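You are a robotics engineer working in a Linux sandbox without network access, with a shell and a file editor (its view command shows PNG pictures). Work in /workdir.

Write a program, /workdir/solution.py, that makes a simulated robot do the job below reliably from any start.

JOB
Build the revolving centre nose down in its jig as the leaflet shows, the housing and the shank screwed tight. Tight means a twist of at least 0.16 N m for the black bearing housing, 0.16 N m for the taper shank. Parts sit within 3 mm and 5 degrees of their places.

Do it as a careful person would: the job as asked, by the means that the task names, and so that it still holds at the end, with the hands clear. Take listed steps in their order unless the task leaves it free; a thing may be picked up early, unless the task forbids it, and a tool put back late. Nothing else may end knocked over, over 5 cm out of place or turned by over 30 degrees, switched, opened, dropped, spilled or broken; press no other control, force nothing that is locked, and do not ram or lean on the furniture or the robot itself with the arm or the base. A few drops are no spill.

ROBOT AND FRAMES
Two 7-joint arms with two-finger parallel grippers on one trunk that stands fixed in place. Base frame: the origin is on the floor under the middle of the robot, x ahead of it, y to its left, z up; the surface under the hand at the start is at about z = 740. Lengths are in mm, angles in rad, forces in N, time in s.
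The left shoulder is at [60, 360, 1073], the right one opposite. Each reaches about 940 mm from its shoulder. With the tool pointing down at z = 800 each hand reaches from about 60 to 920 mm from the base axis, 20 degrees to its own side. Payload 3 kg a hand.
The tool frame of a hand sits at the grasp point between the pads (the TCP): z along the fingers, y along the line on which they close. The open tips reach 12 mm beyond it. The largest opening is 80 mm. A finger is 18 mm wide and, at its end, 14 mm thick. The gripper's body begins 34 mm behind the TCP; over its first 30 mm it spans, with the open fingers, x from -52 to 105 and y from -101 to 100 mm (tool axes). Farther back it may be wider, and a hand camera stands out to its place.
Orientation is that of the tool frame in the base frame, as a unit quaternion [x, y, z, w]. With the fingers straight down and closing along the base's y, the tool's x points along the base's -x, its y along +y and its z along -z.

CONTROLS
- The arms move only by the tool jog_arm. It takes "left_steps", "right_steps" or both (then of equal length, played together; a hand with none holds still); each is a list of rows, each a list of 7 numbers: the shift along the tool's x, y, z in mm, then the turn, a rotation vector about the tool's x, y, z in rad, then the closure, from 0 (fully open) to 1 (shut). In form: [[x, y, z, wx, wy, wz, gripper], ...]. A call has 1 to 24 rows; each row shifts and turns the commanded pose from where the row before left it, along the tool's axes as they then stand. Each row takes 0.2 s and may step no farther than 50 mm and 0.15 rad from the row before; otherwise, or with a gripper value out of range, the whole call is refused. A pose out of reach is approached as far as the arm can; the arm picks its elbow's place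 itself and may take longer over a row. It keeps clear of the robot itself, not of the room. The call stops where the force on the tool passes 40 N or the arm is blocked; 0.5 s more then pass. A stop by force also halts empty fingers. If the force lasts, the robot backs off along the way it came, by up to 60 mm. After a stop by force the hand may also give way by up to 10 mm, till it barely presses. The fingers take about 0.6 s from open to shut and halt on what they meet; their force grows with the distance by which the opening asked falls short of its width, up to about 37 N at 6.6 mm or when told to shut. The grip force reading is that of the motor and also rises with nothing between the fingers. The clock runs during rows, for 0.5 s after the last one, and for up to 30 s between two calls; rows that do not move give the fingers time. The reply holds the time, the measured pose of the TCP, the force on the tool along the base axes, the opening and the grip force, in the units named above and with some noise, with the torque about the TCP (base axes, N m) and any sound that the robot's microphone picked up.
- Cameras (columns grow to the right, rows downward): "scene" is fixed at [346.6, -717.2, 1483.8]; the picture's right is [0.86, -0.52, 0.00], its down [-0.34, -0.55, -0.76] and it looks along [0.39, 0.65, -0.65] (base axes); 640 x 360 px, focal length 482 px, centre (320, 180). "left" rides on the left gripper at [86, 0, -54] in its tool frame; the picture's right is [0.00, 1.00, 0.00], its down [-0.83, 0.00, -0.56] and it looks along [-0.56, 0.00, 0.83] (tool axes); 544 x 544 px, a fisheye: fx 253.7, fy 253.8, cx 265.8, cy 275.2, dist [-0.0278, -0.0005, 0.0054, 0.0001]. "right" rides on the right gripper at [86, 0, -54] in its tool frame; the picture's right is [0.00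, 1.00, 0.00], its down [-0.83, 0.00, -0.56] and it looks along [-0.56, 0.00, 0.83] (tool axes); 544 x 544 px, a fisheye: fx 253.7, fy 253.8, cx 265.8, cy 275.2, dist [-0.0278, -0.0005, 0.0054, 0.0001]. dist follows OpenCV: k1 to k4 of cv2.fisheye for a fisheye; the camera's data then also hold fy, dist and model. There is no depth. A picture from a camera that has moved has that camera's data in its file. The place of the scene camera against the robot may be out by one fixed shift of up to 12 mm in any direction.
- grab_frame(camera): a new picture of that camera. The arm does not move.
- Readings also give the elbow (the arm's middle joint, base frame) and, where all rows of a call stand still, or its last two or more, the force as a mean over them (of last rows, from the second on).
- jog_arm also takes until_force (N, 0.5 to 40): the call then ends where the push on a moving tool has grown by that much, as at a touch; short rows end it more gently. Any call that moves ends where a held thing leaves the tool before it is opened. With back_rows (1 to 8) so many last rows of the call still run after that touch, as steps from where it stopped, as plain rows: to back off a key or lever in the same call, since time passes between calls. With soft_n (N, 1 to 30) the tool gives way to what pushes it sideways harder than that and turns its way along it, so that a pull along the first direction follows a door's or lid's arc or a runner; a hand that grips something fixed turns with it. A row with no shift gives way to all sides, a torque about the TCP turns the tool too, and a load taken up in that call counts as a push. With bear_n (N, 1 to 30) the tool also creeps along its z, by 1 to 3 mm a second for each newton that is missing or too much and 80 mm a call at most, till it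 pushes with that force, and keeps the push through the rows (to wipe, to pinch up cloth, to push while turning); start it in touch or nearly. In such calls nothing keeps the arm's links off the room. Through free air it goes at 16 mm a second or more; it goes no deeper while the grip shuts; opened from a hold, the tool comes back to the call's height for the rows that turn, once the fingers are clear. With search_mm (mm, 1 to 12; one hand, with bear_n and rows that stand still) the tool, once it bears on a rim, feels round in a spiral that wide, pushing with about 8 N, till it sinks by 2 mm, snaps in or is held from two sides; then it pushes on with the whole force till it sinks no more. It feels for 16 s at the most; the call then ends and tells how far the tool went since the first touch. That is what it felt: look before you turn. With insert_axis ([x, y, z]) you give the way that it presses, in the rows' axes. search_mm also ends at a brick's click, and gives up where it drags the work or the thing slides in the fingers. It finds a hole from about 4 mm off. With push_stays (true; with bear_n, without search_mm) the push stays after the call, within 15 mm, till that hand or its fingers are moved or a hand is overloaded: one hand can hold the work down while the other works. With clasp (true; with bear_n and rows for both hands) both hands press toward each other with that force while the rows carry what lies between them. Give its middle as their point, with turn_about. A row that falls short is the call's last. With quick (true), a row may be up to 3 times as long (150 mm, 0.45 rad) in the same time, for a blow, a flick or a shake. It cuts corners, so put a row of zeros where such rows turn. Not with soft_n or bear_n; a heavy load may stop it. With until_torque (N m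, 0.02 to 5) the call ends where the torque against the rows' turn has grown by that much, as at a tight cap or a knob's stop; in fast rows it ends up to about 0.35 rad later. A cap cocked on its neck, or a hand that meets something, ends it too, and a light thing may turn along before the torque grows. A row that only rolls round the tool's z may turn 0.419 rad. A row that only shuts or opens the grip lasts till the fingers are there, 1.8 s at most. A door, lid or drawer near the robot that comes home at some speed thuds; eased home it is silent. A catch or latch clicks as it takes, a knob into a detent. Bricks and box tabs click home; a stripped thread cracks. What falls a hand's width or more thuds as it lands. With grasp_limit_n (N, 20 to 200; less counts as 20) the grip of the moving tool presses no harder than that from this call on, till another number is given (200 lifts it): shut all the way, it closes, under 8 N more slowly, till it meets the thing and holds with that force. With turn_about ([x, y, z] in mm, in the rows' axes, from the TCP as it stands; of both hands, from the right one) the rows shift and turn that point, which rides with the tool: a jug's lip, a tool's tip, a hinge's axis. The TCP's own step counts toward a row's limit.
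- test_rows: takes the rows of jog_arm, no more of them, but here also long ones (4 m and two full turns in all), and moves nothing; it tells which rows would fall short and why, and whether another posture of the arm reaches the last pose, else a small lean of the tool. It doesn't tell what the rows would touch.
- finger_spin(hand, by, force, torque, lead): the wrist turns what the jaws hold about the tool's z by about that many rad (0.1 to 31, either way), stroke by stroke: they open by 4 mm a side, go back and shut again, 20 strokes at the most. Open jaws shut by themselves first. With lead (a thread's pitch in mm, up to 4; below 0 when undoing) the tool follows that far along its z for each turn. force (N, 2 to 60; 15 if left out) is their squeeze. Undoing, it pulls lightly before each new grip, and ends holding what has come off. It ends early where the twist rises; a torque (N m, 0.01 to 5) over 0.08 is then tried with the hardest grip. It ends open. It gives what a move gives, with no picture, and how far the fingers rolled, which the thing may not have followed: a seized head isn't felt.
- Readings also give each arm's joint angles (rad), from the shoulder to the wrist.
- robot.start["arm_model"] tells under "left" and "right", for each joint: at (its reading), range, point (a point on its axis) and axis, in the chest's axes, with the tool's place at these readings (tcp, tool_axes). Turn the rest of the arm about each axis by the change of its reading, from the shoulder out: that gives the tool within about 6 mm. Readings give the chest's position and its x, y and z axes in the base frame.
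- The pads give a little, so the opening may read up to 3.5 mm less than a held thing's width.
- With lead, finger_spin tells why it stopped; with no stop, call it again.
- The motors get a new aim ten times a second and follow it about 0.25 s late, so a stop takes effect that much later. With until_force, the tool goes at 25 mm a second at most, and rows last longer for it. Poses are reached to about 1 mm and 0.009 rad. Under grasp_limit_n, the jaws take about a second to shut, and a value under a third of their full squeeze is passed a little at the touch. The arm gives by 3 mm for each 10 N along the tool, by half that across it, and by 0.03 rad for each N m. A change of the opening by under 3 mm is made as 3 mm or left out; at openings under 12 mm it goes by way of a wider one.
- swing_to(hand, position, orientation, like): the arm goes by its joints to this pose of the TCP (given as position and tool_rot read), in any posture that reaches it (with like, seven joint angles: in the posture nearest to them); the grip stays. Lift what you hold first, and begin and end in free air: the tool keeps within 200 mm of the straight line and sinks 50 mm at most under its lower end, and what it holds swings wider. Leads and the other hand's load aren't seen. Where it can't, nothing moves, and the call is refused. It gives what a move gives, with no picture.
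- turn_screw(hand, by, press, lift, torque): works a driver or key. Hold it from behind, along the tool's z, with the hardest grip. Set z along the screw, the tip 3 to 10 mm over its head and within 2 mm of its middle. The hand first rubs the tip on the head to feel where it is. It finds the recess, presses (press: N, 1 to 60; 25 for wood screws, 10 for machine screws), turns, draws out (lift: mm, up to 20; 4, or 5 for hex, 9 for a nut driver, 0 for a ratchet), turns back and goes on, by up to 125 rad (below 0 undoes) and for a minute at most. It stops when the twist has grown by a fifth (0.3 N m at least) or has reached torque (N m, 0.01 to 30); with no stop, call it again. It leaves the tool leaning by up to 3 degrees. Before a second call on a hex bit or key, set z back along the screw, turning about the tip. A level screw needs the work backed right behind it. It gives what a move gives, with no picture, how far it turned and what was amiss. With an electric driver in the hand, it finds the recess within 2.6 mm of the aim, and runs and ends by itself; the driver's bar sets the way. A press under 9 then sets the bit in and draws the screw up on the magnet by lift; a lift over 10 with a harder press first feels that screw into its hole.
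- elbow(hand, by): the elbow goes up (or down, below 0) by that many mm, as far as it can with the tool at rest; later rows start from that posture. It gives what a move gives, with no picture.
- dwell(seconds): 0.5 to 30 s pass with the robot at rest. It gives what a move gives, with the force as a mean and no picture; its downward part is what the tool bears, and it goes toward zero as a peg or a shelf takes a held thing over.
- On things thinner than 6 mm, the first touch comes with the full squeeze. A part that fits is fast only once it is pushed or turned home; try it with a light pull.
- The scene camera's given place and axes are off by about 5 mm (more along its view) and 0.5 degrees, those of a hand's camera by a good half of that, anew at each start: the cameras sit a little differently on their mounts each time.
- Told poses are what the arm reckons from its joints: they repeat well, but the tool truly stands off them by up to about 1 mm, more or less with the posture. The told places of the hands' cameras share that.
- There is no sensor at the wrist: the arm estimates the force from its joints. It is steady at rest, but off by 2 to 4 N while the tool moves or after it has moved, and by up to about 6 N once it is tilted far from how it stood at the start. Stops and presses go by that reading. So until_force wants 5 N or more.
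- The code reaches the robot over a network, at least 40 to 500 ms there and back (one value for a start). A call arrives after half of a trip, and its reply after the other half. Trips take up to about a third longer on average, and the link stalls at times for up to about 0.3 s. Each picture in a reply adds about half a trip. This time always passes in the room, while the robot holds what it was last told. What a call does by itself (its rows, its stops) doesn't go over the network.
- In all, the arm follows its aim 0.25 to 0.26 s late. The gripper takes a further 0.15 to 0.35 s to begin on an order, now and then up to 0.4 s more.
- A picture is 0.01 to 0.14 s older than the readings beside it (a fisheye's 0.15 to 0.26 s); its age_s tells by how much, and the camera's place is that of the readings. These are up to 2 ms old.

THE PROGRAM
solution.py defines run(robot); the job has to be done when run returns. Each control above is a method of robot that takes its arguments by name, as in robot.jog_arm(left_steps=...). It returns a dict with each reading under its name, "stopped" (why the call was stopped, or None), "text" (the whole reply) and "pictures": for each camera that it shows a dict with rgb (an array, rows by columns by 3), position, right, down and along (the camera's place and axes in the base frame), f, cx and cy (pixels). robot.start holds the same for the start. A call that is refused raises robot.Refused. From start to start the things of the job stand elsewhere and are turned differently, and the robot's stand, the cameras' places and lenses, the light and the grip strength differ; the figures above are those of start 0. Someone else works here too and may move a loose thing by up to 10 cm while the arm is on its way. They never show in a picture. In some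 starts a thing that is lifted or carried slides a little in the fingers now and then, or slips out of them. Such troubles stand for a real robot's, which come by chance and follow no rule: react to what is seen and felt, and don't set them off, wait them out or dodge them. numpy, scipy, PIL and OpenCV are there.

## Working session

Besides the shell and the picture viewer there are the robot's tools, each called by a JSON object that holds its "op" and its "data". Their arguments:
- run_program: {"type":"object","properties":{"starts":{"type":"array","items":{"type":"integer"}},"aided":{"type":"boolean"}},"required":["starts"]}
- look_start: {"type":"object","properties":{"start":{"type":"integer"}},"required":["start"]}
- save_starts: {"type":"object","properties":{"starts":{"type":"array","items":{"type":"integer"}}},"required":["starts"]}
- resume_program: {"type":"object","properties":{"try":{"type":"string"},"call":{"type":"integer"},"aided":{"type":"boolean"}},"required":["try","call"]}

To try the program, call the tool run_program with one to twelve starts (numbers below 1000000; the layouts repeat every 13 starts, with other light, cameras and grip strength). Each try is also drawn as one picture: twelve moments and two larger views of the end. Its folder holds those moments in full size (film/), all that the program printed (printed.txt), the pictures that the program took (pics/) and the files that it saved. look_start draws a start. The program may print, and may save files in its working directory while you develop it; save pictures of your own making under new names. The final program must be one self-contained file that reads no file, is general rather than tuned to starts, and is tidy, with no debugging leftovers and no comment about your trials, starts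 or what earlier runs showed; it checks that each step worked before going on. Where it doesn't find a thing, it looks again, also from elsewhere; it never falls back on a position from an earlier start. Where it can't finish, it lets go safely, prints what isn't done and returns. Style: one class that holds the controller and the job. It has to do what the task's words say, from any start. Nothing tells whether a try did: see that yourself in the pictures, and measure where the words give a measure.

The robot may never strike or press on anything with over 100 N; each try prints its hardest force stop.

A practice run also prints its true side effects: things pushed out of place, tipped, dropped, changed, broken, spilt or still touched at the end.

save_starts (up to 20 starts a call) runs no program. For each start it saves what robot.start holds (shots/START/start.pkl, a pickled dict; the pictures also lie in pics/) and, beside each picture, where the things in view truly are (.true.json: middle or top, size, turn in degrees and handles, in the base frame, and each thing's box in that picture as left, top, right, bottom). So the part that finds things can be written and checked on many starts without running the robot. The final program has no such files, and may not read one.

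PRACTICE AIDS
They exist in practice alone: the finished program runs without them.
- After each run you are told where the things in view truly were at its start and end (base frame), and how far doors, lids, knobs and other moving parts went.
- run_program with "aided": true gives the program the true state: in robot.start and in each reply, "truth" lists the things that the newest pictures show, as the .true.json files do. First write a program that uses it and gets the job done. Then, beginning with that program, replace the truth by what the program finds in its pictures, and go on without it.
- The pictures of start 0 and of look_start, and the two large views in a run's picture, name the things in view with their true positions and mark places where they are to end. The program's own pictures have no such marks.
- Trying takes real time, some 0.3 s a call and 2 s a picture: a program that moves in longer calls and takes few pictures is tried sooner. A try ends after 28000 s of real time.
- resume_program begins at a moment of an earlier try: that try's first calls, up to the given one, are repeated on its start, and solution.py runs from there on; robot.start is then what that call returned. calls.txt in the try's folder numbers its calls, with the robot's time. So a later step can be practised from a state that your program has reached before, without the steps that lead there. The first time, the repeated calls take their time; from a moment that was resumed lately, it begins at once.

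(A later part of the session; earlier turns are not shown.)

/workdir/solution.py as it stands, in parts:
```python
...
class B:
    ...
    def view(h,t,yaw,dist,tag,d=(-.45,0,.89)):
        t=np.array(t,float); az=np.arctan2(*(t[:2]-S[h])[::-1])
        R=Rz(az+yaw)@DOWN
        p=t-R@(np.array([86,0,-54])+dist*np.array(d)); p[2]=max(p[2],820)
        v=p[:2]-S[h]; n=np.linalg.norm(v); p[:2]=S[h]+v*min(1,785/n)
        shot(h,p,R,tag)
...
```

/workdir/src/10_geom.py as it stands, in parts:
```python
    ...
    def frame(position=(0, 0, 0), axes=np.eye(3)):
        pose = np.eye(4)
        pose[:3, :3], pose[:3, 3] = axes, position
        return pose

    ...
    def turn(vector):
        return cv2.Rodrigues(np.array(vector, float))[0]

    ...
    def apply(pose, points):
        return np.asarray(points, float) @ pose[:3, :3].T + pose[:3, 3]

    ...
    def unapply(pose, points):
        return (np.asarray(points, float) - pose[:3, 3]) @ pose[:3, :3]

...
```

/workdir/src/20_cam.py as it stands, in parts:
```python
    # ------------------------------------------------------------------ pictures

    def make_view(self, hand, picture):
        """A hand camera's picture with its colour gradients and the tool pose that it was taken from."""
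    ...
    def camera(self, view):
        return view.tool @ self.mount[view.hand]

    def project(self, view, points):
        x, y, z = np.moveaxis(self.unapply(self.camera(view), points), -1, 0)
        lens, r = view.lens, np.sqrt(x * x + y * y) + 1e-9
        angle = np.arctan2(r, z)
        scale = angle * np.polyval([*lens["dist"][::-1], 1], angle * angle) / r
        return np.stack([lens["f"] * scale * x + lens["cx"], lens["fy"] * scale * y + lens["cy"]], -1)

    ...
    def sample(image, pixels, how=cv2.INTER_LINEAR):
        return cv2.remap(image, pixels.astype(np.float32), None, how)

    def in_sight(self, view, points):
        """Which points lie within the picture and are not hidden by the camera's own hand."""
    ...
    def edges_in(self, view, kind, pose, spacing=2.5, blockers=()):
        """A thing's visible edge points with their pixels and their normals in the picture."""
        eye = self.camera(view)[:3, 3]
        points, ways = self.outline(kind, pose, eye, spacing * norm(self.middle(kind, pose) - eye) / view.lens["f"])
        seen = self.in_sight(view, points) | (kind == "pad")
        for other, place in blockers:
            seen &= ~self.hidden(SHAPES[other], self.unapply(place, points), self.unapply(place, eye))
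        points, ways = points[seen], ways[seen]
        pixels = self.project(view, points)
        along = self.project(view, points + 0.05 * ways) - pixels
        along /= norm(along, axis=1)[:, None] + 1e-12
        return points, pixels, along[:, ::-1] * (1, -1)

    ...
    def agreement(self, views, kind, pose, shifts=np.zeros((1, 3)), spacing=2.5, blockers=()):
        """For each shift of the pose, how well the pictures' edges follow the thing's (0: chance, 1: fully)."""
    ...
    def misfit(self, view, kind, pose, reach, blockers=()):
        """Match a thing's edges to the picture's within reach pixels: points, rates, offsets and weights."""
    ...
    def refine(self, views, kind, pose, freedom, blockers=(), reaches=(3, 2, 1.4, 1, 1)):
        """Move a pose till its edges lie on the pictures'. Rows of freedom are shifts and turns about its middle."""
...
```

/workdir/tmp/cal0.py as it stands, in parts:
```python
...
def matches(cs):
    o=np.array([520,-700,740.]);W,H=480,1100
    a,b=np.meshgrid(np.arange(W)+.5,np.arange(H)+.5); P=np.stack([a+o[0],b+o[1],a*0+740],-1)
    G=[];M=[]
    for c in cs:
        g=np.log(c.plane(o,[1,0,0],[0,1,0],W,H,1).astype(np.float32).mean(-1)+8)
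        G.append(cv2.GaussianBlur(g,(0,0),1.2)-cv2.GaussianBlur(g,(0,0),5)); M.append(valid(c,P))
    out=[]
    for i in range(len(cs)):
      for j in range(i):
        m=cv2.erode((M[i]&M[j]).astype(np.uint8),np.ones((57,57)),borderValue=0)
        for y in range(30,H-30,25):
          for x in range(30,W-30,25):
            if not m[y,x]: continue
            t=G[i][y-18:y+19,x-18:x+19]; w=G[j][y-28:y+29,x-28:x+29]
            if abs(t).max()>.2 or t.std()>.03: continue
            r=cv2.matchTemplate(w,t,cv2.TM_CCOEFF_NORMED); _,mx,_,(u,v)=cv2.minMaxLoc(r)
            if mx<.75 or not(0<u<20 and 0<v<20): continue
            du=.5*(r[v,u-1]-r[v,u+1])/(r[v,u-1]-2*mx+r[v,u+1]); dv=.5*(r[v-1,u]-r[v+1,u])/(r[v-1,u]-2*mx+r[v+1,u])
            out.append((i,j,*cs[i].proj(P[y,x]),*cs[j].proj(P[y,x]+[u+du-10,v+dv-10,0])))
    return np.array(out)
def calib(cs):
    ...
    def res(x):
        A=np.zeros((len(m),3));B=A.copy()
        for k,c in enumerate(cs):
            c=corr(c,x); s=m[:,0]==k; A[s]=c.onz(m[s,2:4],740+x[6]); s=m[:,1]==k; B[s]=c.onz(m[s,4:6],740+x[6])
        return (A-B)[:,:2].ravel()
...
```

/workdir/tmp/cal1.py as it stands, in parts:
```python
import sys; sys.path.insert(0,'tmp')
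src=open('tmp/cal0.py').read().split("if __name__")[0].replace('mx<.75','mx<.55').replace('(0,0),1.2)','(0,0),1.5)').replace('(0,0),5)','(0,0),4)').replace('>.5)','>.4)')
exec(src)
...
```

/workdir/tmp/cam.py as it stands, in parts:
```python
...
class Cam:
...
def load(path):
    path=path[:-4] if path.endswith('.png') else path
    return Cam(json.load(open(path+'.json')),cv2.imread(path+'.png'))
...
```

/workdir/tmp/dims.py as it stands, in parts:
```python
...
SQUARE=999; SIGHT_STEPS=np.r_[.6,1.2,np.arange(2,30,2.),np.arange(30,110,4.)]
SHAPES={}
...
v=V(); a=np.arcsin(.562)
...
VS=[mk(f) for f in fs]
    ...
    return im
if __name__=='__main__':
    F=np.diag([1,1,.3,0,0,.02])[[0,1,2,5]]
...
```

View /workdir/tmp/a.png

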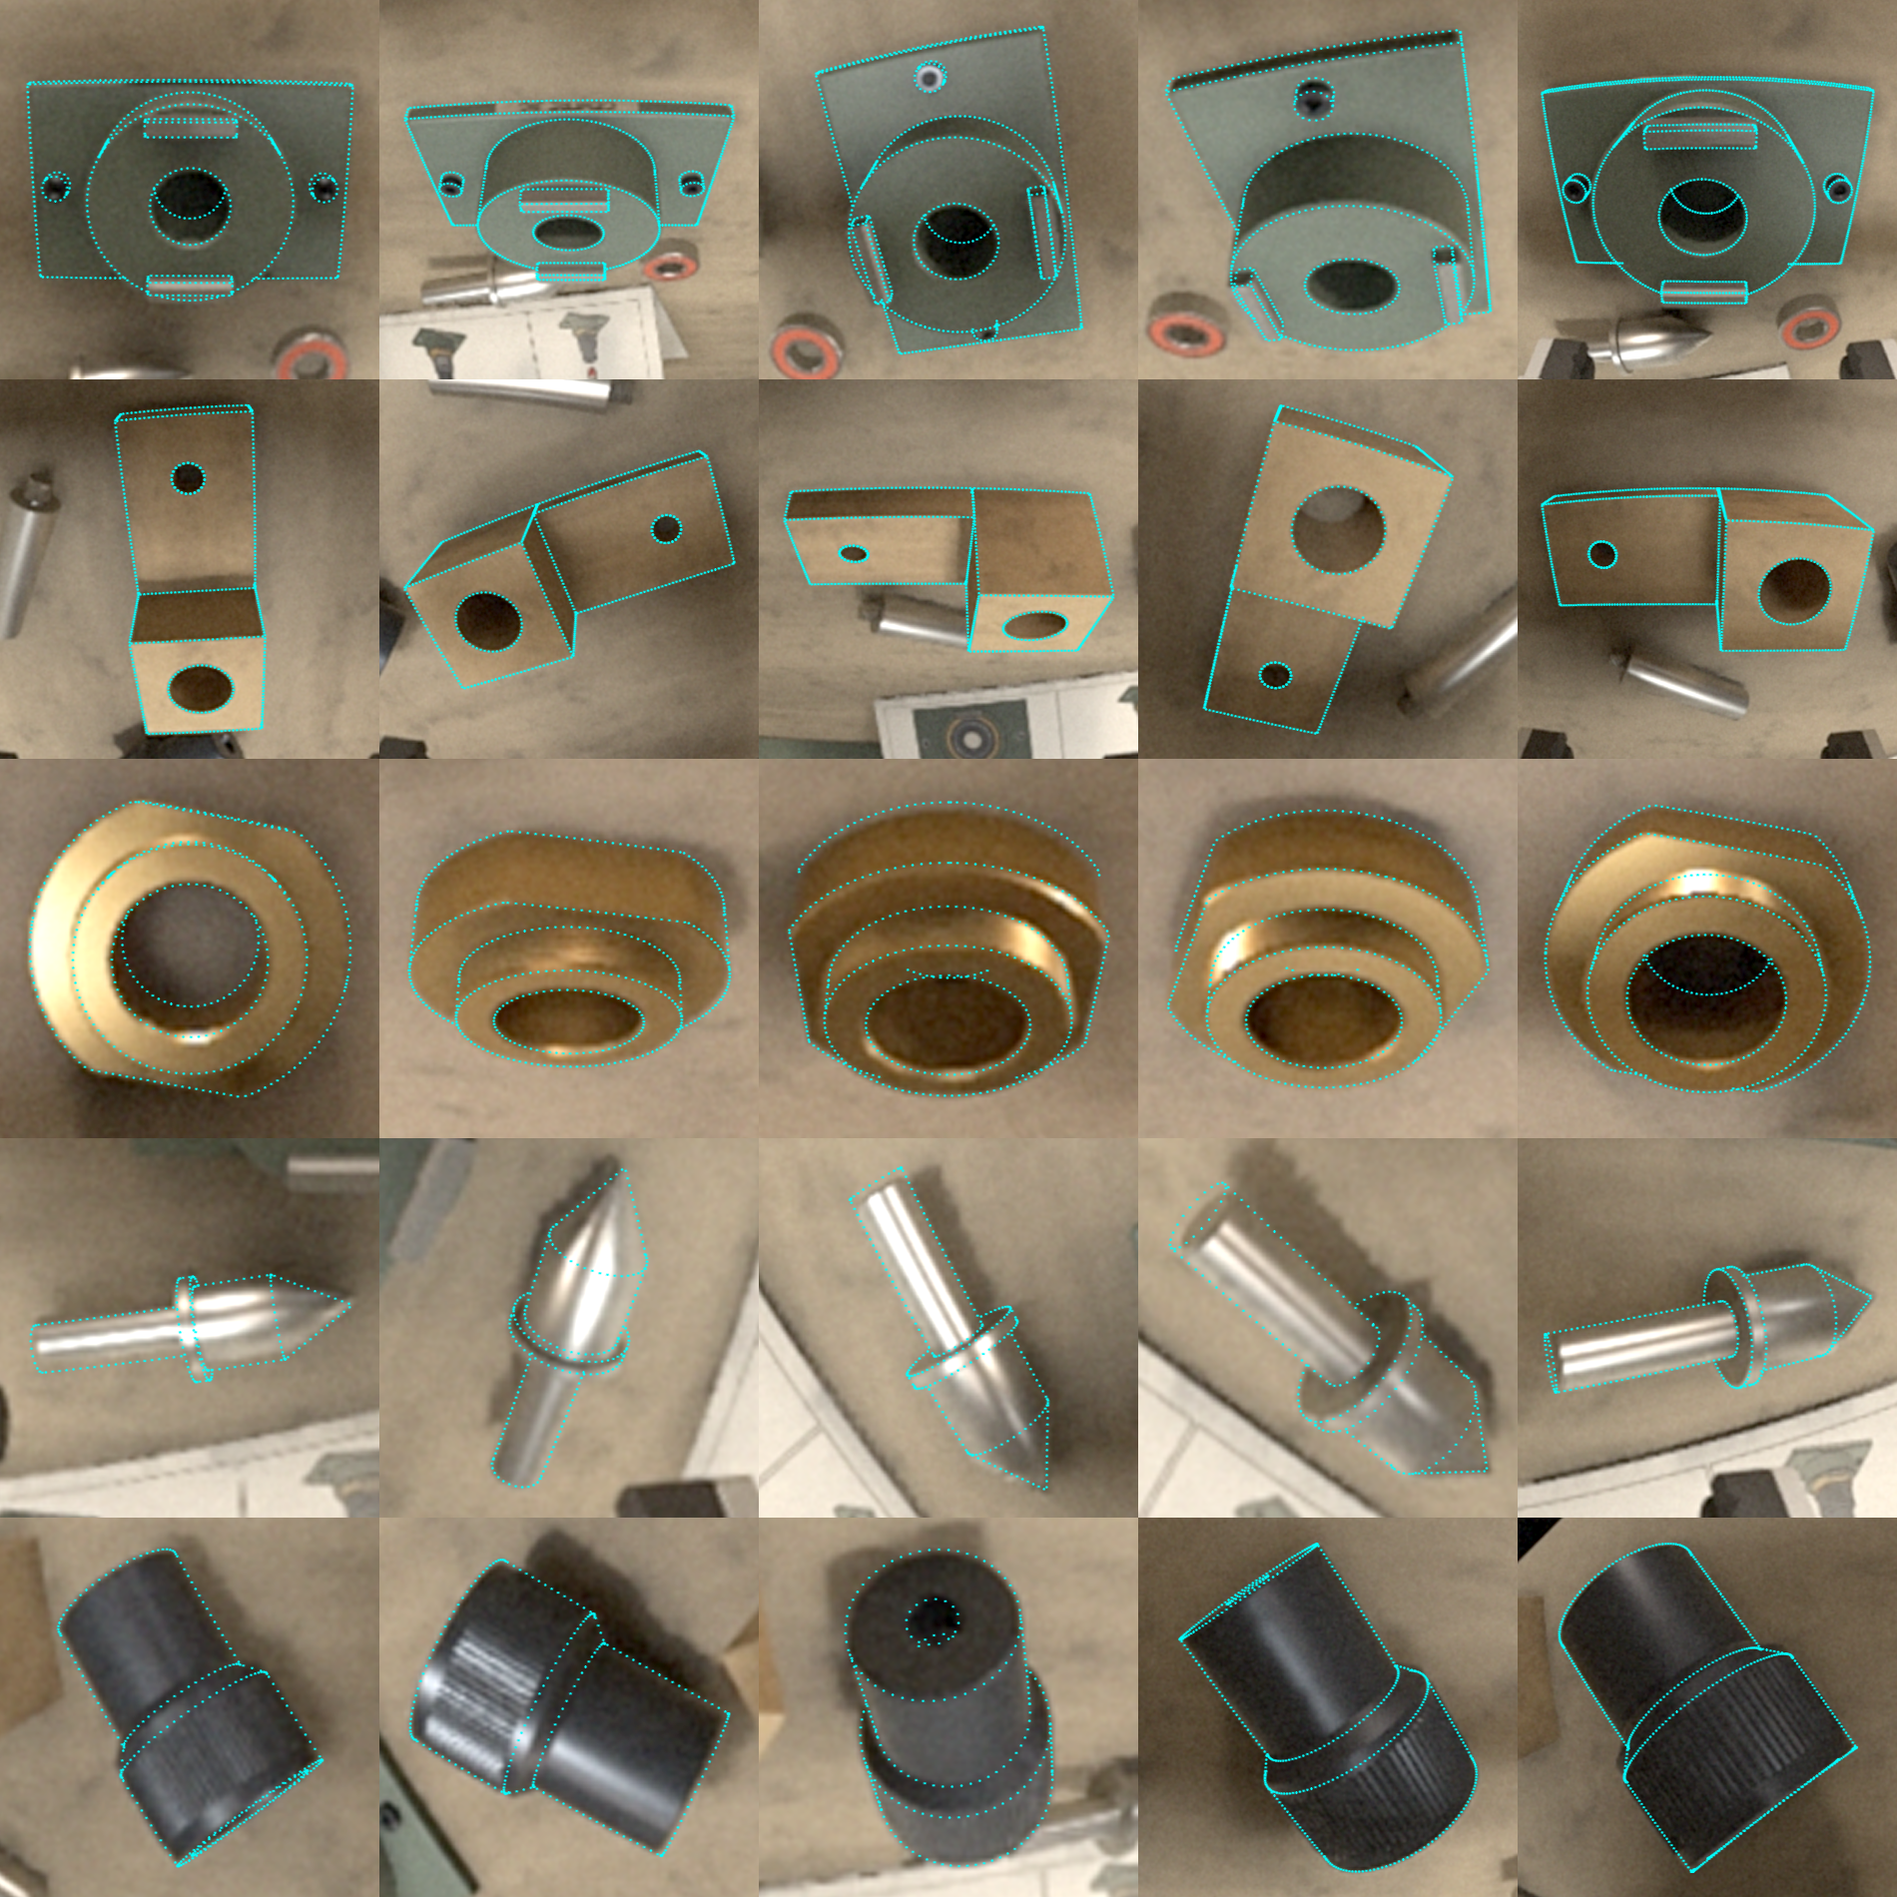

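```bash
cd /workdir; sed -i 's/kind == "pad")/kind == "pads")/' src/20_cam.py; cat > tmp/pads.py <<'E'
from dims import *
import copy
def mkpads(x):
    hx,t,z0,z1,yi=x
    SHAPES['pads']=[dict(wall=[(z0,SQUARE),(z1,SQUARE)],flats=(hx,t/2),at=(0,s*(yi+t/2))) for s in(-1,1)]
def ident(w): w=copy.copy(w); w.tool=np.eye(4); return w
if __name__=='__main__':
  ims=[]
  for h in('right','left'):
    W=[ident(w) for w in VS[:16] if w.hand==h]
    med=np.mean([w.lens['rgb'] for w in W],0).astype(np.uint8)
    mkpads([8.8,8.5,-5.6,11,40])
    P,uv,n=v.edges_in(W[0],'pads',np.eye(4),1.5)
    for cx in(155,372):
        s=6;A=np.array([[s,0,240-s*cx],[0,s,240-s*370.]])
        im=cv2.warpAffine(np.ascontiguousarray(med[...,::-1]),A,(480,480),flags=cv2.INTER_CUBIC); im=(255*np.clip(im/180.,0,1)**.7).astype(np.uint8)
        for p in uv@A[:,:2].T+A[:,2]: cv2.circle(im,tuple((p*16).astype(int).tolist()),12,(255,255,0),-1,cv2.LINE_AA,4)
        ims.append(im)
    for w in W: print(h,v.refine([w],'pads',np.eye(4),np.eye(6)[:3]*3,reaches=(5,3,2,1,1,1))[:3,3])
  cv2.imwrite('tmp/b.png',np.hstack(ims))
E
python3 tmp/pads.py; python3 tmp/dims.py shank rack "large bearing" "small bearing" cage; python3 -c "
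import cv2,numpy as np
a=cv2.imread('tmp/a.png');b=cv2.imread('tmp/b.png');cv2.imwrite('tmp/a.png',np.vstack([cv2.resize(a,(1500,1500),interpolation=cv2.INTER_AREA),cv2.resize(b,(1500,375),interpolation=cv2.INTER_AREA)]))"
```

```text
right [ 1.21 -0.3   0.66]
right [ 1.29 -0.34  0.72]
right [ 1.2  -0.37  0.79]
right [ 1.22 -0.27  0.79]
right [ 1.24 -0.31  0.74]
right [ 1.4  -0.38  0.79]
right [ 1.31 -0.32  0.68]
right [ 1.22 -0.21  0.61]
right [ 1.3  -0.3   0.73]
left [ 1.11 -0.41  0.87]
left [ 1.12 -0.41  0.82]
left [ 1.18 -0.32  0.93]
left [ 0.93 -0.31  0.85]
left [ 1.07 -0.43  0.99]
left [ 1.18 -0.37  0.94]
left [ 1.09 -0.4   0.88]
shank [ 821.51 -449.17  751.25] [ 0.47  0.88 -0.02] [-0.01 -0.02 -1.  ]
rack [804.42 119.34 739.29] [0. 0. 1.] [ 1.   -0.01  0.  ]
large bearing [852.89 -56.14 739.91] [0. 0. 1.] [ 1. -0.  0.]
small bearing [841.55 292.86 737.96] [0. 0. 1.] [ 1. -0.  0.]
cage [810.52  94.24 748.06] [0. 0. 1.] [ 1. -0.  0.]
```

View /workdir/tmp/a.png

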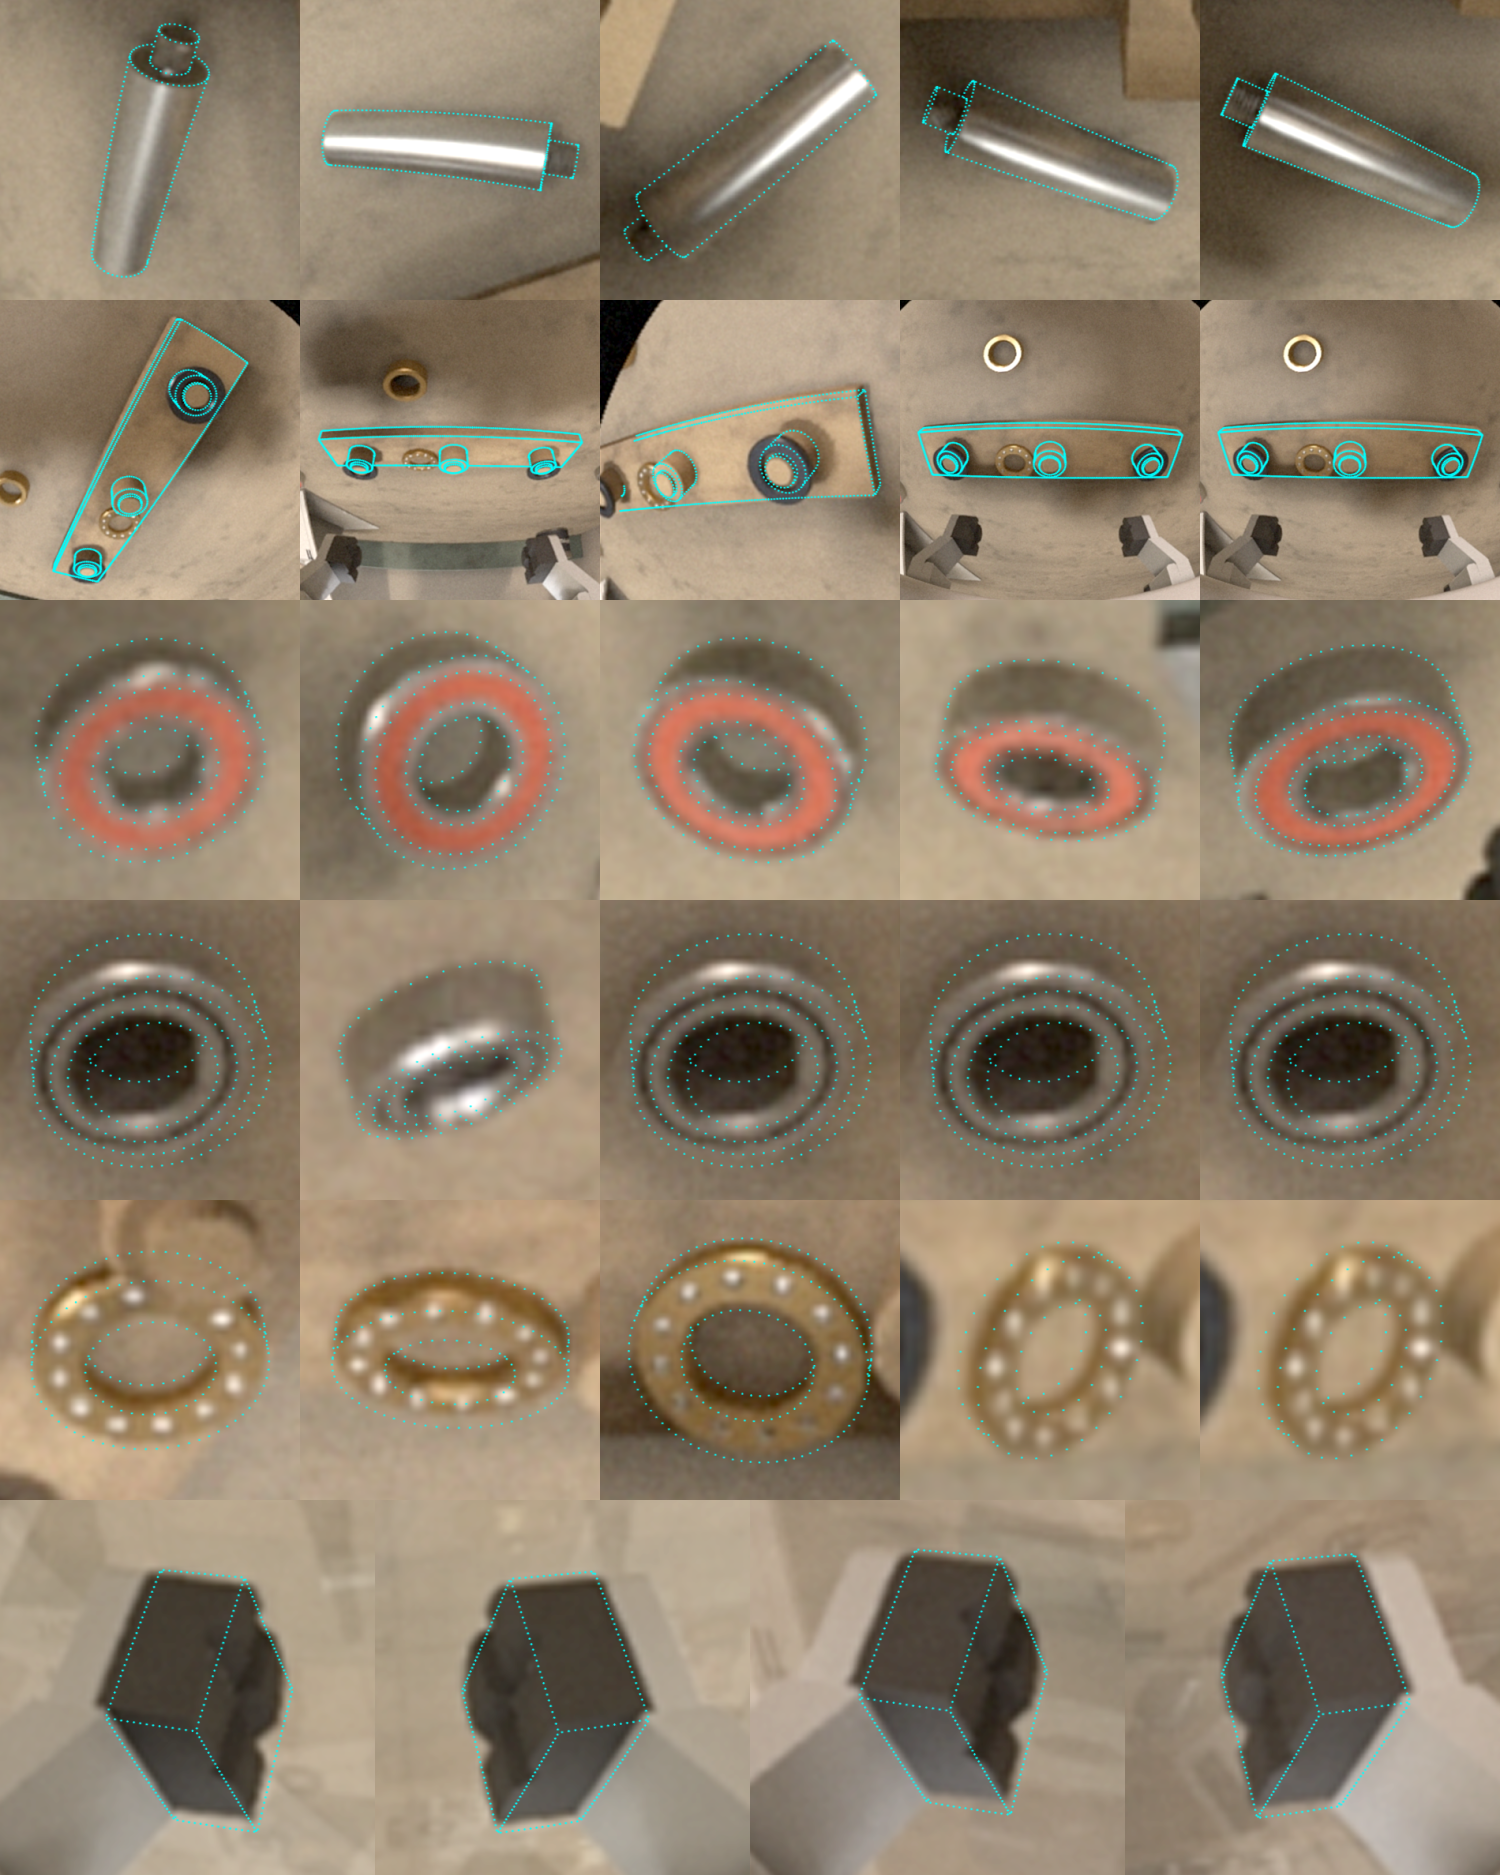

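```bash
cd /workdir; cat > tmp/pads2.py <<'E'
from pads import *
import io,contextlib,os
src=open('tmp/cal0.py').read().split("if __name__")[0].replace('mx<.75','mx<.55').replace('(0,0),1.2)','(0,0),1.5)').replace('(0,0),5)','(0,0),4)').replace('>.5)','>.4)').replace('740+x[6]','740')
ns={};exec(src,ns)
if not os.path.exists('tmp/cal12.pkl'):
    out={}
    for s in range(1,13):
        st,D=pickle.load(open(f'runs/005_start{s}/data.pkl','rb'))
        for h in('right','left'):
            cs=[Cam(o['pictures'][h],o['pictures'][h]['rgb']) for o in D if o['hand']==h][:12]
            with contextlib.redirect_stdout(io.StringIO()) as f: out[s,h]=ns['calib'](cs)
            print(s,h,f.getvalue().split('\n')[0])
    pickle.dump(out,open('tmp/cal12.pkl','wb'))
out=pickle.load(open('tmp/cal12.pkl','rb'))
W={}
for s in range(1,13):
    st,D=pickle.load(open(f'runs/005_start{s}/data.pkl','rb'))
    for h in('right','left'):
        k=(s,h); x=out[k]; v.told_mount[k]=M; v.mount[k]=M@v.frame(x[:3],v.turn(x[3:6]/1000))
        W[k]=[ident(v.make_view(k,o['pictures'][h])) for o in [o for o in D if o['hand']==h][:2]]
def mk(x):
    x0,x1,y0,y1,z0,z1=x
    SHAPES['pads']=[dict(wall=[(z0,SQUARE),(z1,SQUARE)],flats=((x1-x0)/2,(y1-y0)/2),at=((x0+x1)/2,s*(y0+y1)/2)) for s in(-1,1)]
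x=np.array([-7,9,40.2,49.5,-5.2,10.]);F=np.eye(6)[:3]*3
for it in range(4):
    mk(x); Ts={k:v.refine(w,'pads',np.eye(4),F,reaches=(3,2,1,1,1)) for k,w in W.items()}
    t=np.array([T[:3,3] for T in Ts.values()]); print('x',x,'mean',t.mean(0),'std',t.std(0),'right std',t[::2].std(0),np.mean([v.agreement(W[k],'pads',Ts[k]) for k in W]))
    A=[];b=[]
    for k,w in W.items():
        T=v.frame(Ts[k][:3,3]-t.mean(0))
        P,J,o,wt=v.misfit(w[0],'pads',T,1.5); L=v.unapply(T,P)
        c=lambda a,b:abs(a-b)<1e-3
        A.append(np.stack([c(L[:,0],x[0])*J[:,0],c(L[:,0],x[1])*J[:,0],c(abs(L[:,1]),x[2])*J[:,1]*np.sign(L[:,1]),c(abs(L[:,1]),x[3])*J[:,1]*np.sign(L[:,1]),c(L[:,2],x[4])*J[:,2],c(L[:,2],x[5])*J[:,2]],1)*wt[:,None]);b.append(o*wt)
    x=x+np.linalg.lstsq(np.vstack(A),np.concatenate(b),rcond=None)[0]
print(t.T)
E
time python3 tmp/pads2.py
```

```text
1 right 1815 [-0.18 -2.38 -6.53 -4.4   2.16  0.02  0.  ] before 1.7285294532690614 after 0.348656568421859
1 left 2589 [ 0.67  1.53  0.38 -6.16  1.44 -1.09  0.  ] before 1.6886444091833255 after 0.28776732485086143
2 right 1940 [-1.15  1.55  0.31 -2.21 -1.09  1.82  0.  ] before 1.0857777594491722 after 0.37169806473414724
2 left 1742 [ 0.96  3.56  0.72 -3.09  2.21  3.04  0.  ] before 2.44325566294539 after 0.24849391942298382
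3 right 1972 [-1.04 -0.5  -3.7  -3.92 -0.26  7.43  0.  ] before 1.765151023809409 after 0.3374128706091284
3 left 2290 [ 0.9  -0.74 -1.52  1.16 -0.89 -1.12  0.  ] before 0.8199744224312795 after 0.21133980071482483
4 right 2581 [ 2.07  2.64  1.59 -0.4   4.62  2.24  0.  ] before 1.235867977103652 after 0.34417153588981364
4 left 1982 [ 0.37 -1.73 -6.23  5.17  7.25  3.58  0.  ] before 2.3799681663886076 after 0.3886006833430997
5 right 2654 [ 0.66  2.28 -1.72 -5.14 -2.61 -3.84  0.  ] before 2.071807622808933 after 0.25528979838748
5 left 2187 [-0.25  0.01 -2.34 -9.64  0.5  -3.75  0.  ] before 1.82568693154154 after 0.24998284098433032
6 right 2158 [-1.38  0.49  2.42  1.77 -0.66 -4.27  0.  ] before 1.3305549624198534 after 0.3255587918781089
6 left 2285 [-2.21  2.31  0.76  1.31  0.54  4.26  0.  ] before 1.1043992043170903 after 0.2571899030814393
7 right 1934 [-0.93 -0.97 -4.48 -2.45  9.57  4.47  0.  ] before 1.6614251136608402 after 0.38208854564928174
7 left 1642 [ 1.64  1.32 -5.08 -4.52  6.94  3.22  0.  ] before 1.9031252861632169 after 0.33099120440758156
8 right 1479 [ 2.17 -1.96 -0.81  2.96 -0.38  2.37  0.  ] before 1.3582353590943512 after 0.37180001861784717
8 left 2254 [ 1.43  1.3   1.68 -6.33  1.17 -3.88  0.  ] before 1.3401780128746736 after 0.20922185767598478
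9 right 2183 [ 0.97 -1.65 -2.65 -7.58 -1.29  2.64  0.  ] before 1.3245964050061616 after 0.29227235934002493
9 left 1986 [-0.4  -0.99 -1.48 -2.32  1.05  5.57  0.  ] before 0.8194756507748195 after 0.27787513934049457
10 right 2429 [ 0.23 -2.5  -0.13 -5.91  2.07 -2.29  0.  ] before 0.8639383318185594 after 0.2794580962606332
10 left 1417 [-2.07  3.11 -6.25 -5.37 -2.61 -2.6   0.  ] before 2.774724483469015 after 0.36859873494891726
11 right 1823 [ 2.07 -2.98 -0.8   2.25 -2.39 -2.26  0.  ] before 1.4496788979208048 after 0.3410948267341567
11 left 2688 [-0.93  1.3  -5.78 -0.6  -2.79 -5.08  0.  ] before 2.0594911575145574 after 0.21964169464753525
12 right 3031 [-1.04 -1.53 -4.38 -9.86  6.45 -0.57  0.  ] before 1.5810217857511617 after 0.27842250927002965
12 left 1619 [-0.36 -1.56  3.23 -4.74  0.87  3.29  0.  ] before 1.1802215576302046 after 0.3538363358724794
x [-7.   9.  40.2 49.5 -5.2 10. ] mean [-1.11  0.13  0.4 ] std [0.26 0.2  0.34] right std [0.21 0.17 0.22] 0.6101919069535544
x [-8.18  8.42 40.13 49.41 -5.   10.02] mean [-0.2   0.13  0.05] std [0.24 0.2  0.35] right std [0.22 0.18 0.16] 0.6142982083280663
x [-8.98  8.1  40.26 49.51 -4.79 10.19] mean [ 0.01  0.13 -0.02] std [0.24 0.19 0.37] right std [0.22 0.17 0.16] 0.613776313533821
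x [-9.24  8.06 40.31 49.5  -4.74 10.19] mean [ 0.06  0.14 -0.02] std [0.23 0.19 0.38] right std [0.22 0.17 0.15] 0.612370155792275
[[ 0.24  0.1  -0.11  0.03 -0.25  0.02  0.13 -0.05  0.3  -0.1  -0.02 -0.59 -0.06  0.21  0.28  0.28  0.6   0.38  0.01 -0.05  0.1   0.06  0.11 -0.15]
 [ 0.35  0.45  0.19 -0.16  0.39  0.   -0.17 -0.07  0.35  0.11  0.16  0.22  0.04  0.11  0.    0.01  0.34 -0.1   0.09  0.06  0.41  0.43  0.16 -0.08]
 [ 0.18 -0.56  0.23  0.08  0.31 -0.52  0.23 -0.34 -0.01 -0.39 -0.    0.35  0.18 -0.29  0.57 -0.55  0.12 -0.5   0.2  -0.39  0.06 -0.47  0.13  0.88]]
real	1m28.636s
user	1m33.556s
sys	0m6.048s
```

```bash
cd /workdir
cat > src/00_head.py <<'E'
"""Builds the revolving centre nose down in its jig, as the leaflet shows."""

from copy import copy
from itertools import product
from types import SimpleNamespace

import cv2
import numpy as np
from numpy.linalg import inv, norm
from scipy.spatial.transform import Rotation

BENCH = 740.0
X, Y, Z = np.eye(3)
DOWN = np.diag([-1.0, 1.0, -1.0])
SQUARE = 999.0
SIGHT_STEPS = np.r_[0.6, 1.2, np.arange(2, 30, 2.0), np.arange(30, 110, 4.0)]
MAP_STEP = 2.0
MAP = np.dstack(np.meshgrid(np.arange(520, 1040, MAP_STEP), np.arange(-760, 560, MAP_STEP), indexing="ij"))

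# A shape is a list of solids round its z axis. "wall" and "bore" are (height, radius) profiles, "marks" are
# visible circles, "flats" cut the solid to these half widths (a wall of radius SQUARE makes it a box).
SHAPES = {
    "pads": [dict(wall=[(-4.8, SQUARE), (10.2, SQUARE)], flats=(8.6, 4.65), at=(-0.4, y)) for y in (-44.85, 44.85)],
    "jig": [dict(wall=[(0, SQUARE), (6, SQUARE)], flats=(40, 62)),
            dict(wall=[(6, 36), (34, 36)], bore=[(34, 14)]),
            *[dict(wall=[(34, SQUARE), (40, SQUARE)], flats=(3, 15), at=(x, 0)) for x in (-28.6, 28.6)],
            *[dict(wall=[(6, 5), (11, 5)], at=(0, y)) for y in (-52, 52)]],
    "block": [dict(wall=[(0, SQUARE), (52, SQUARE)], flats=(26, 26), at=(0, 39), bore=[(52, 13.5)]),
              dict(wall=[(0, SQUARE), (16, SQUARE)], flats=(26, 39), at=(0, -26)),
              dict(wall=[(15.9, 6.5), (16, 6.5)], at=(0, -39))],
    "rack": [dict(wall=[(0, SQUARE), (8, SQUARE)], flats=(20, 100)),
             *[dict(wall=[(8, 10), (20, 10), (20, 6.5), (22, 6.5)], at=(0, y)) for y in (-70, 0, 70)]],
    "nose ring": [dict(wall=[(0, 29), (14, 29), (14, 20), (22, 20)], flats=(25, 30), bore=[(0, 13.5), (22, 13.5)])],
    "spindle": [dict(wall=[(0, 0), (22.5, 13), (46, 13), (46, 16), (50, 16), (50, 7.5), (98, 7.5)])],
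    "large bearing": [dict(wall=[(0, 17.5), (11, 17.5)], bore=[(0, 7.8), (11, 7.8)], marks=[(11, 10), (11, 15)])],
    "spacer": [dict(wall=[(0, 11.5), (10, 11.5)], bore=[(0, 7.8), (10, 7.8)])],
    "washer": [dict(wall=[(0, 14), (4, 14)], bore=[(0, 7.8), (4, 7.8)])],
    "cage": [dict(wall=[(0, 14), (4.5, 14)], bore=[(0, 7.8), (4.5, 7.8)])],
    "small bearing": [dict(wall=[(0, 14), (9, 14)], bore=[(0, 7.8), (9, 7.8)], marks=[(9, 10), (9, 12)])],
    "housing": [dict(wall=[(0, 25), (28, 25), (34, 20), (71, 20)], bore=[(0, 20), (58, 14.5), (58, 6), (71, 6)])],
    "shank": [dict(wall=[(0, 6), (10, 6), (10, 12), (85, 10.1)])],
}


class CentreBuilder:
    """Finds the parts with the hand cameras and assembles them."""

    def __init__(self, robot):
        self.robot = robot
        self.state = dict(robot.start)
        self.mount, self.told_mount = {}, {}

    def tool(self, hand):
        return self.frame(self.state[hand + "_position"], Rotation.from_quat(self.state[hand + "_tool_rot"]).as_matrix())

    def gap(self, hand):
        return self.state[hand + "_finger_gap"]

    def hand_boxes(s,g):
        g/=2
        return np.array([[(-10,g,-8),(10,g+15,12)],[(-10,-g-15,-8),(10,-g,12)],[(-11,g+7,-34),(11,g+27,-8)],[(-11,-g-27,-34),(11,-g-7,-8)],[(-21,-101,-100),(21,101,-34)]])

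    def length(self, kind):
        return max(solid["wall"][-1][0] for solid in SHAPES[kind])

    def middle(self, kind, pose):
        return self.apply(pose, Z * self.length(kind) / 2)

E
sed -i 's/lens\["cy"\]\], -1)$/lens["cy"]], -1) - 0.5/' src/20_cam.py
cat >> src/20_cam.py <<'E'
    @staticmethod
    def grid(axes, reach, step):
        """Shifts on a grid along the given axes."""
        ticks = np.arange(-np.ceil(reach / step), np.ceil(reach / step) + 1) * step
        return np.stack(np.meshgrid(*[ticks] * len(axes)), -1).reshape(-1, len(axes)) @ np.array(axes)

    def calibrate(self, views):
        """Correct a camera's mount by where it sees its own open finger pads."""
        views = [SimpleNamespace(**{**vars(view), "tool": np.eye(4)}) for view in views]
        shifts = self.grid([X, Y, Z], 9, 0.75)
        pads = self.frame(shifts[self.agreement(views[:2], "pads", np.eye(4), shifts, spacing=4).argmax()])
        pads = self.refine(views, "pads", pads, np.diag([3, 3, 3, 3e-4, 3e-4, 3e-4]))
        self.mount[views[0].hand] = inv(pads) @ self.mount[views[0].hand]

E
cat > build.sh <<'E'
#!/bin/sh
cd /workdir; cat src/[0-9]*.py > ${1:-solution.py}
E
chmod +x build.sh
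cat > tmp/off.py <<'E'
import sys,glob,pickle,time,json,re
exec(compile(''.join(open(f).read() for f in sorted(glob.glob('/workdir/src/[0-9]*.py'))),'/workdir/tmp/built.py','exec'))
open('/workdir/tmp/built.py','w').write(''.join(open(f).read() for f in sorted(glob.glob('/workdir/src/[0-9]*.py'))))
np.set_printoptions(precision=2,suppress=True,linewidth=200)
NAMES={'bronze nose ring':'nose ring','pointed spindle':'spindle','large ball bearing':'large bearing','bronze spacer':'spacer','black thrust washer':'washer','ball cage':'cage','small ball bearing':'small bearing','black bearing housing':'housing','taper shank':'shank'}
def load(s):
    st,D=pickle.load(open(f'/workdir/runs/005_start{s}/data.pkl','rb'))
    v=CentreBuilder(SimpleNamespace(start=st))
    W=[v.make_view(h,st['pictures'][h]) for h in('left','right')]
    for w in W: w.tag='start'; w.truth=st['truth']
    for o in D:
        w=v.make_view(o['hand'],o['pictures'][o['hand']]); w.tag=NAMES.get(o['tag'],o['tag']); w.truth=o['truth']; W.append(w)
    for h in('left','right'): v.calibrate([w for w in W if w.hand==h and w.tag=='survey'])
    return v,W,[(NAMES[t['name']],t) for t in st['truth'] if t['name'] in NAMES]
def draw(v,view,kind,T,S=200,half=None,txt='',blockers=()):
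    P,uv,n=v.edges_in(view,kind,T,2.5,blockers)
    if not len(uv): return np.zeros((S,S,3),np.uint8)
    c=(uv.max(0)+uv.min(0))/2; half=half or (uv.max(0)-uv.min(0)).max()/2*1.2+3; s=S/2/half
    A=np.array([[s,0,S/2-s*c[0]],[0,s,S/2-s*c[1]]])
    im=cv2.warpAffine(np.ascontiguousarray(view.lens['rgb'][...,::-1]),A,(S,S),flags=cv2.INTER_CUBIC); im=(255*np.clip(im/200.,0,1)**.7).astype(np.uint8)
    for p in uv@A[:,:2].T+A[:,2]: cv2.circle(im,tuple((p*16).astype(int).tolist()),8,(255,255,0),-1,cv2.LINE_AA,4)
    cv2.putText(im,txt,(2,12),0,.4,(0,255,255),1)
    return im
def sheet(f,ims,cols):
    ims=list(ims)
    while len(ims)%cols: ims.append(ims[0]*0)
    cv2.imwrite(f,np.vstack([np.hstack(ims[i:i+cols]) for i in range(0,len(ims),cols)]))
E
cat > tmp/col.py <<'E'
from off import *
import collections
S=collections.defaultdict(list);ims=[];prof=collections.defaultdict(list)
for s in range(1,13):
    v,W,T=load(s)
    P=np.dstack([MAP,np.full(MAP.shape[:2],BENCH+12)]);acc=0;ws=1e-9
    for w in W:
        seen=v.in_sight(w,P[::4,::4])&(P[::4,::4,0]<900)&(norm(P[::4,::4]-v.camera(w)[:3,3],axis=-1)<450)
        w.bg=np.median(v.sample(w.colour,v.project(w,P[::4,::4]))[seen],0)
        if w.tag=='survey':
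            wt=v.in_sight(w,P)*(300/norm(P-v.camera(w)[:3,3],axis=-1))**12
            acc=acc+wt[...,None]*(v.sample(w.colour,v.project(w,P))-w.bg); ws=ws+wt
    m=acc/ws[...,None]; L,a,b=m[...,0],m[...,1]/2,m[...,2]/2
    if s in(1,4,7,8,9,10): ims.append(np.clip(128+110*np.dstack([L-2*b*2/3,L+2*(b/3-a/2),L+2*(b/3+a/2)]),0,255).astype(np.uint8))
    jy=min(t['centre'][1] for k,t in T if k=='washer')-160
    T2=T+[('jig',dict(centre=[770,jy,774],size=[70,70,0])),('rack',dict(centre=[805,jy+265,748],size=[20,20,0]))]
    for k,t in T2:
        c=np.array(t['centre'],float)
        for w in W:
            if w.tag not in(k,'survey') or norm(c-v.camera(w)[:3,3])>420: continue
            an=np.linspace(0,6.28,30); r=t['size'][0]/2*.78
            if k in('spindle','shank','housing'): r=6 if k!='housing' else 14; z=c[2]
            else: z=c[2]+t['size'][2]/2
            pts=np.stack([c[0]+r*np.cos(an),c[1]+r*np.sin(an),z+0*an],1)[None]
            if v.in_sight(w,pts).all(): S[k].append(v.sample(w.colour,v.project(w,pts))[0].mean(0)-w.bg)
    print(s,W[3].bg,W[-1].bg,np.sqrt(W[3].grain).round(3),np.sqrt(W[-1].grain).round(3))
for k in S: print(k,len(S[k]),np.median(S[k],0),np.percentile(S[k],3,0),np.percentile(S[k],97,0))
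sheet('a.png',ims,2)
E
cd tmp; python3 col.py
```

```text
1 [4.55 0.25 0.51] [4.5  0.27 0.52] 0.035 0.026
2 [4.65 0.23 0.53] [4.79 0.26 0.63] 0.032 0.029
3 [4.62 0.19 0.46] [4.74 0.26 0.56] 0.035 0.027
4 [4.84 0.24 0.53] [4.81 0.22 0.48] 0.027 0.042
5 [4.63 0.27 0.5 ] [4.73 0.25 0.49] 0.028 0.025
6 [4.7  0.25 0.51] [4.63 0.32 0.59] 0.035 0.034
7 [4.73 0.18 0.46] [4.48 0.27 0.55] 0.037 0.046
8 [4.49 0.17 0.38] [4.27 0.23 0.47] 0.039 0.024
9 [4.56 0.2  0.49] [4.62 0.21 0.53] 0.025 0.031
10 [4.69 0.23 0.54] [4.65 0.19 0.54] 0.024 0.036
11 [4.58 0.31 0.58] [4.71 0.29 0.53] 0.036 0.033
12 [4.7  0.24 0.49] [4.71 0.24 0.48] 0.025 0.041
nose ring 55 [-0.2   0.13  0.38] [-0.57 -0.04  0.01] [0.58 0.19 0.55]
spindle 53 [-0.13 -0.13 -0.25] [-0.64 -0.21 -0.4 ] [ 0.45 -0.04 -0.11]
large bearing 56 [-0.2   0.68  0.3 ] [-0.71  0.25 -0.11] [0.33 1.02 0.67]
spacer 54 [-0.23  0.16  0.42] [-0.64 -0.08  0.03] [0.5  0.23 0.57]
washer 64 [-0.56 -0.1  -0.26] [-0.82 -0.17 -0.39] [-0.29  0.   -0.07]
cage 54 [-0.1   0.1   0.26] [-0.33  0.07  0.18] [0.1  0.17 0.38]
small bearing 51 [-0.11 -0.12 -0.23] [-0.8  -0.22 -0.44] [ 0.63 -0.08 -0.15]
housing 52 [-0.64 -0.24 -0.53] [-1.09 -0.28 -0.59] [-0.31 -0.16 -0.37]
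shank 51 [ 0.05 -0.12 -0.25] [-0.32 -0.2  -0.39] [ 0.63 -0.07 -0.13]
jig 71 [-0.35 -0.31 -0.33] [-0.61 -0.34 -0.37] [ 0.08 -0.26 -0.26]
rack 67 [-0.08  0.11  0.23] [-0.39  0.09  0.19] [0.22 0.15 0.3 ]
```

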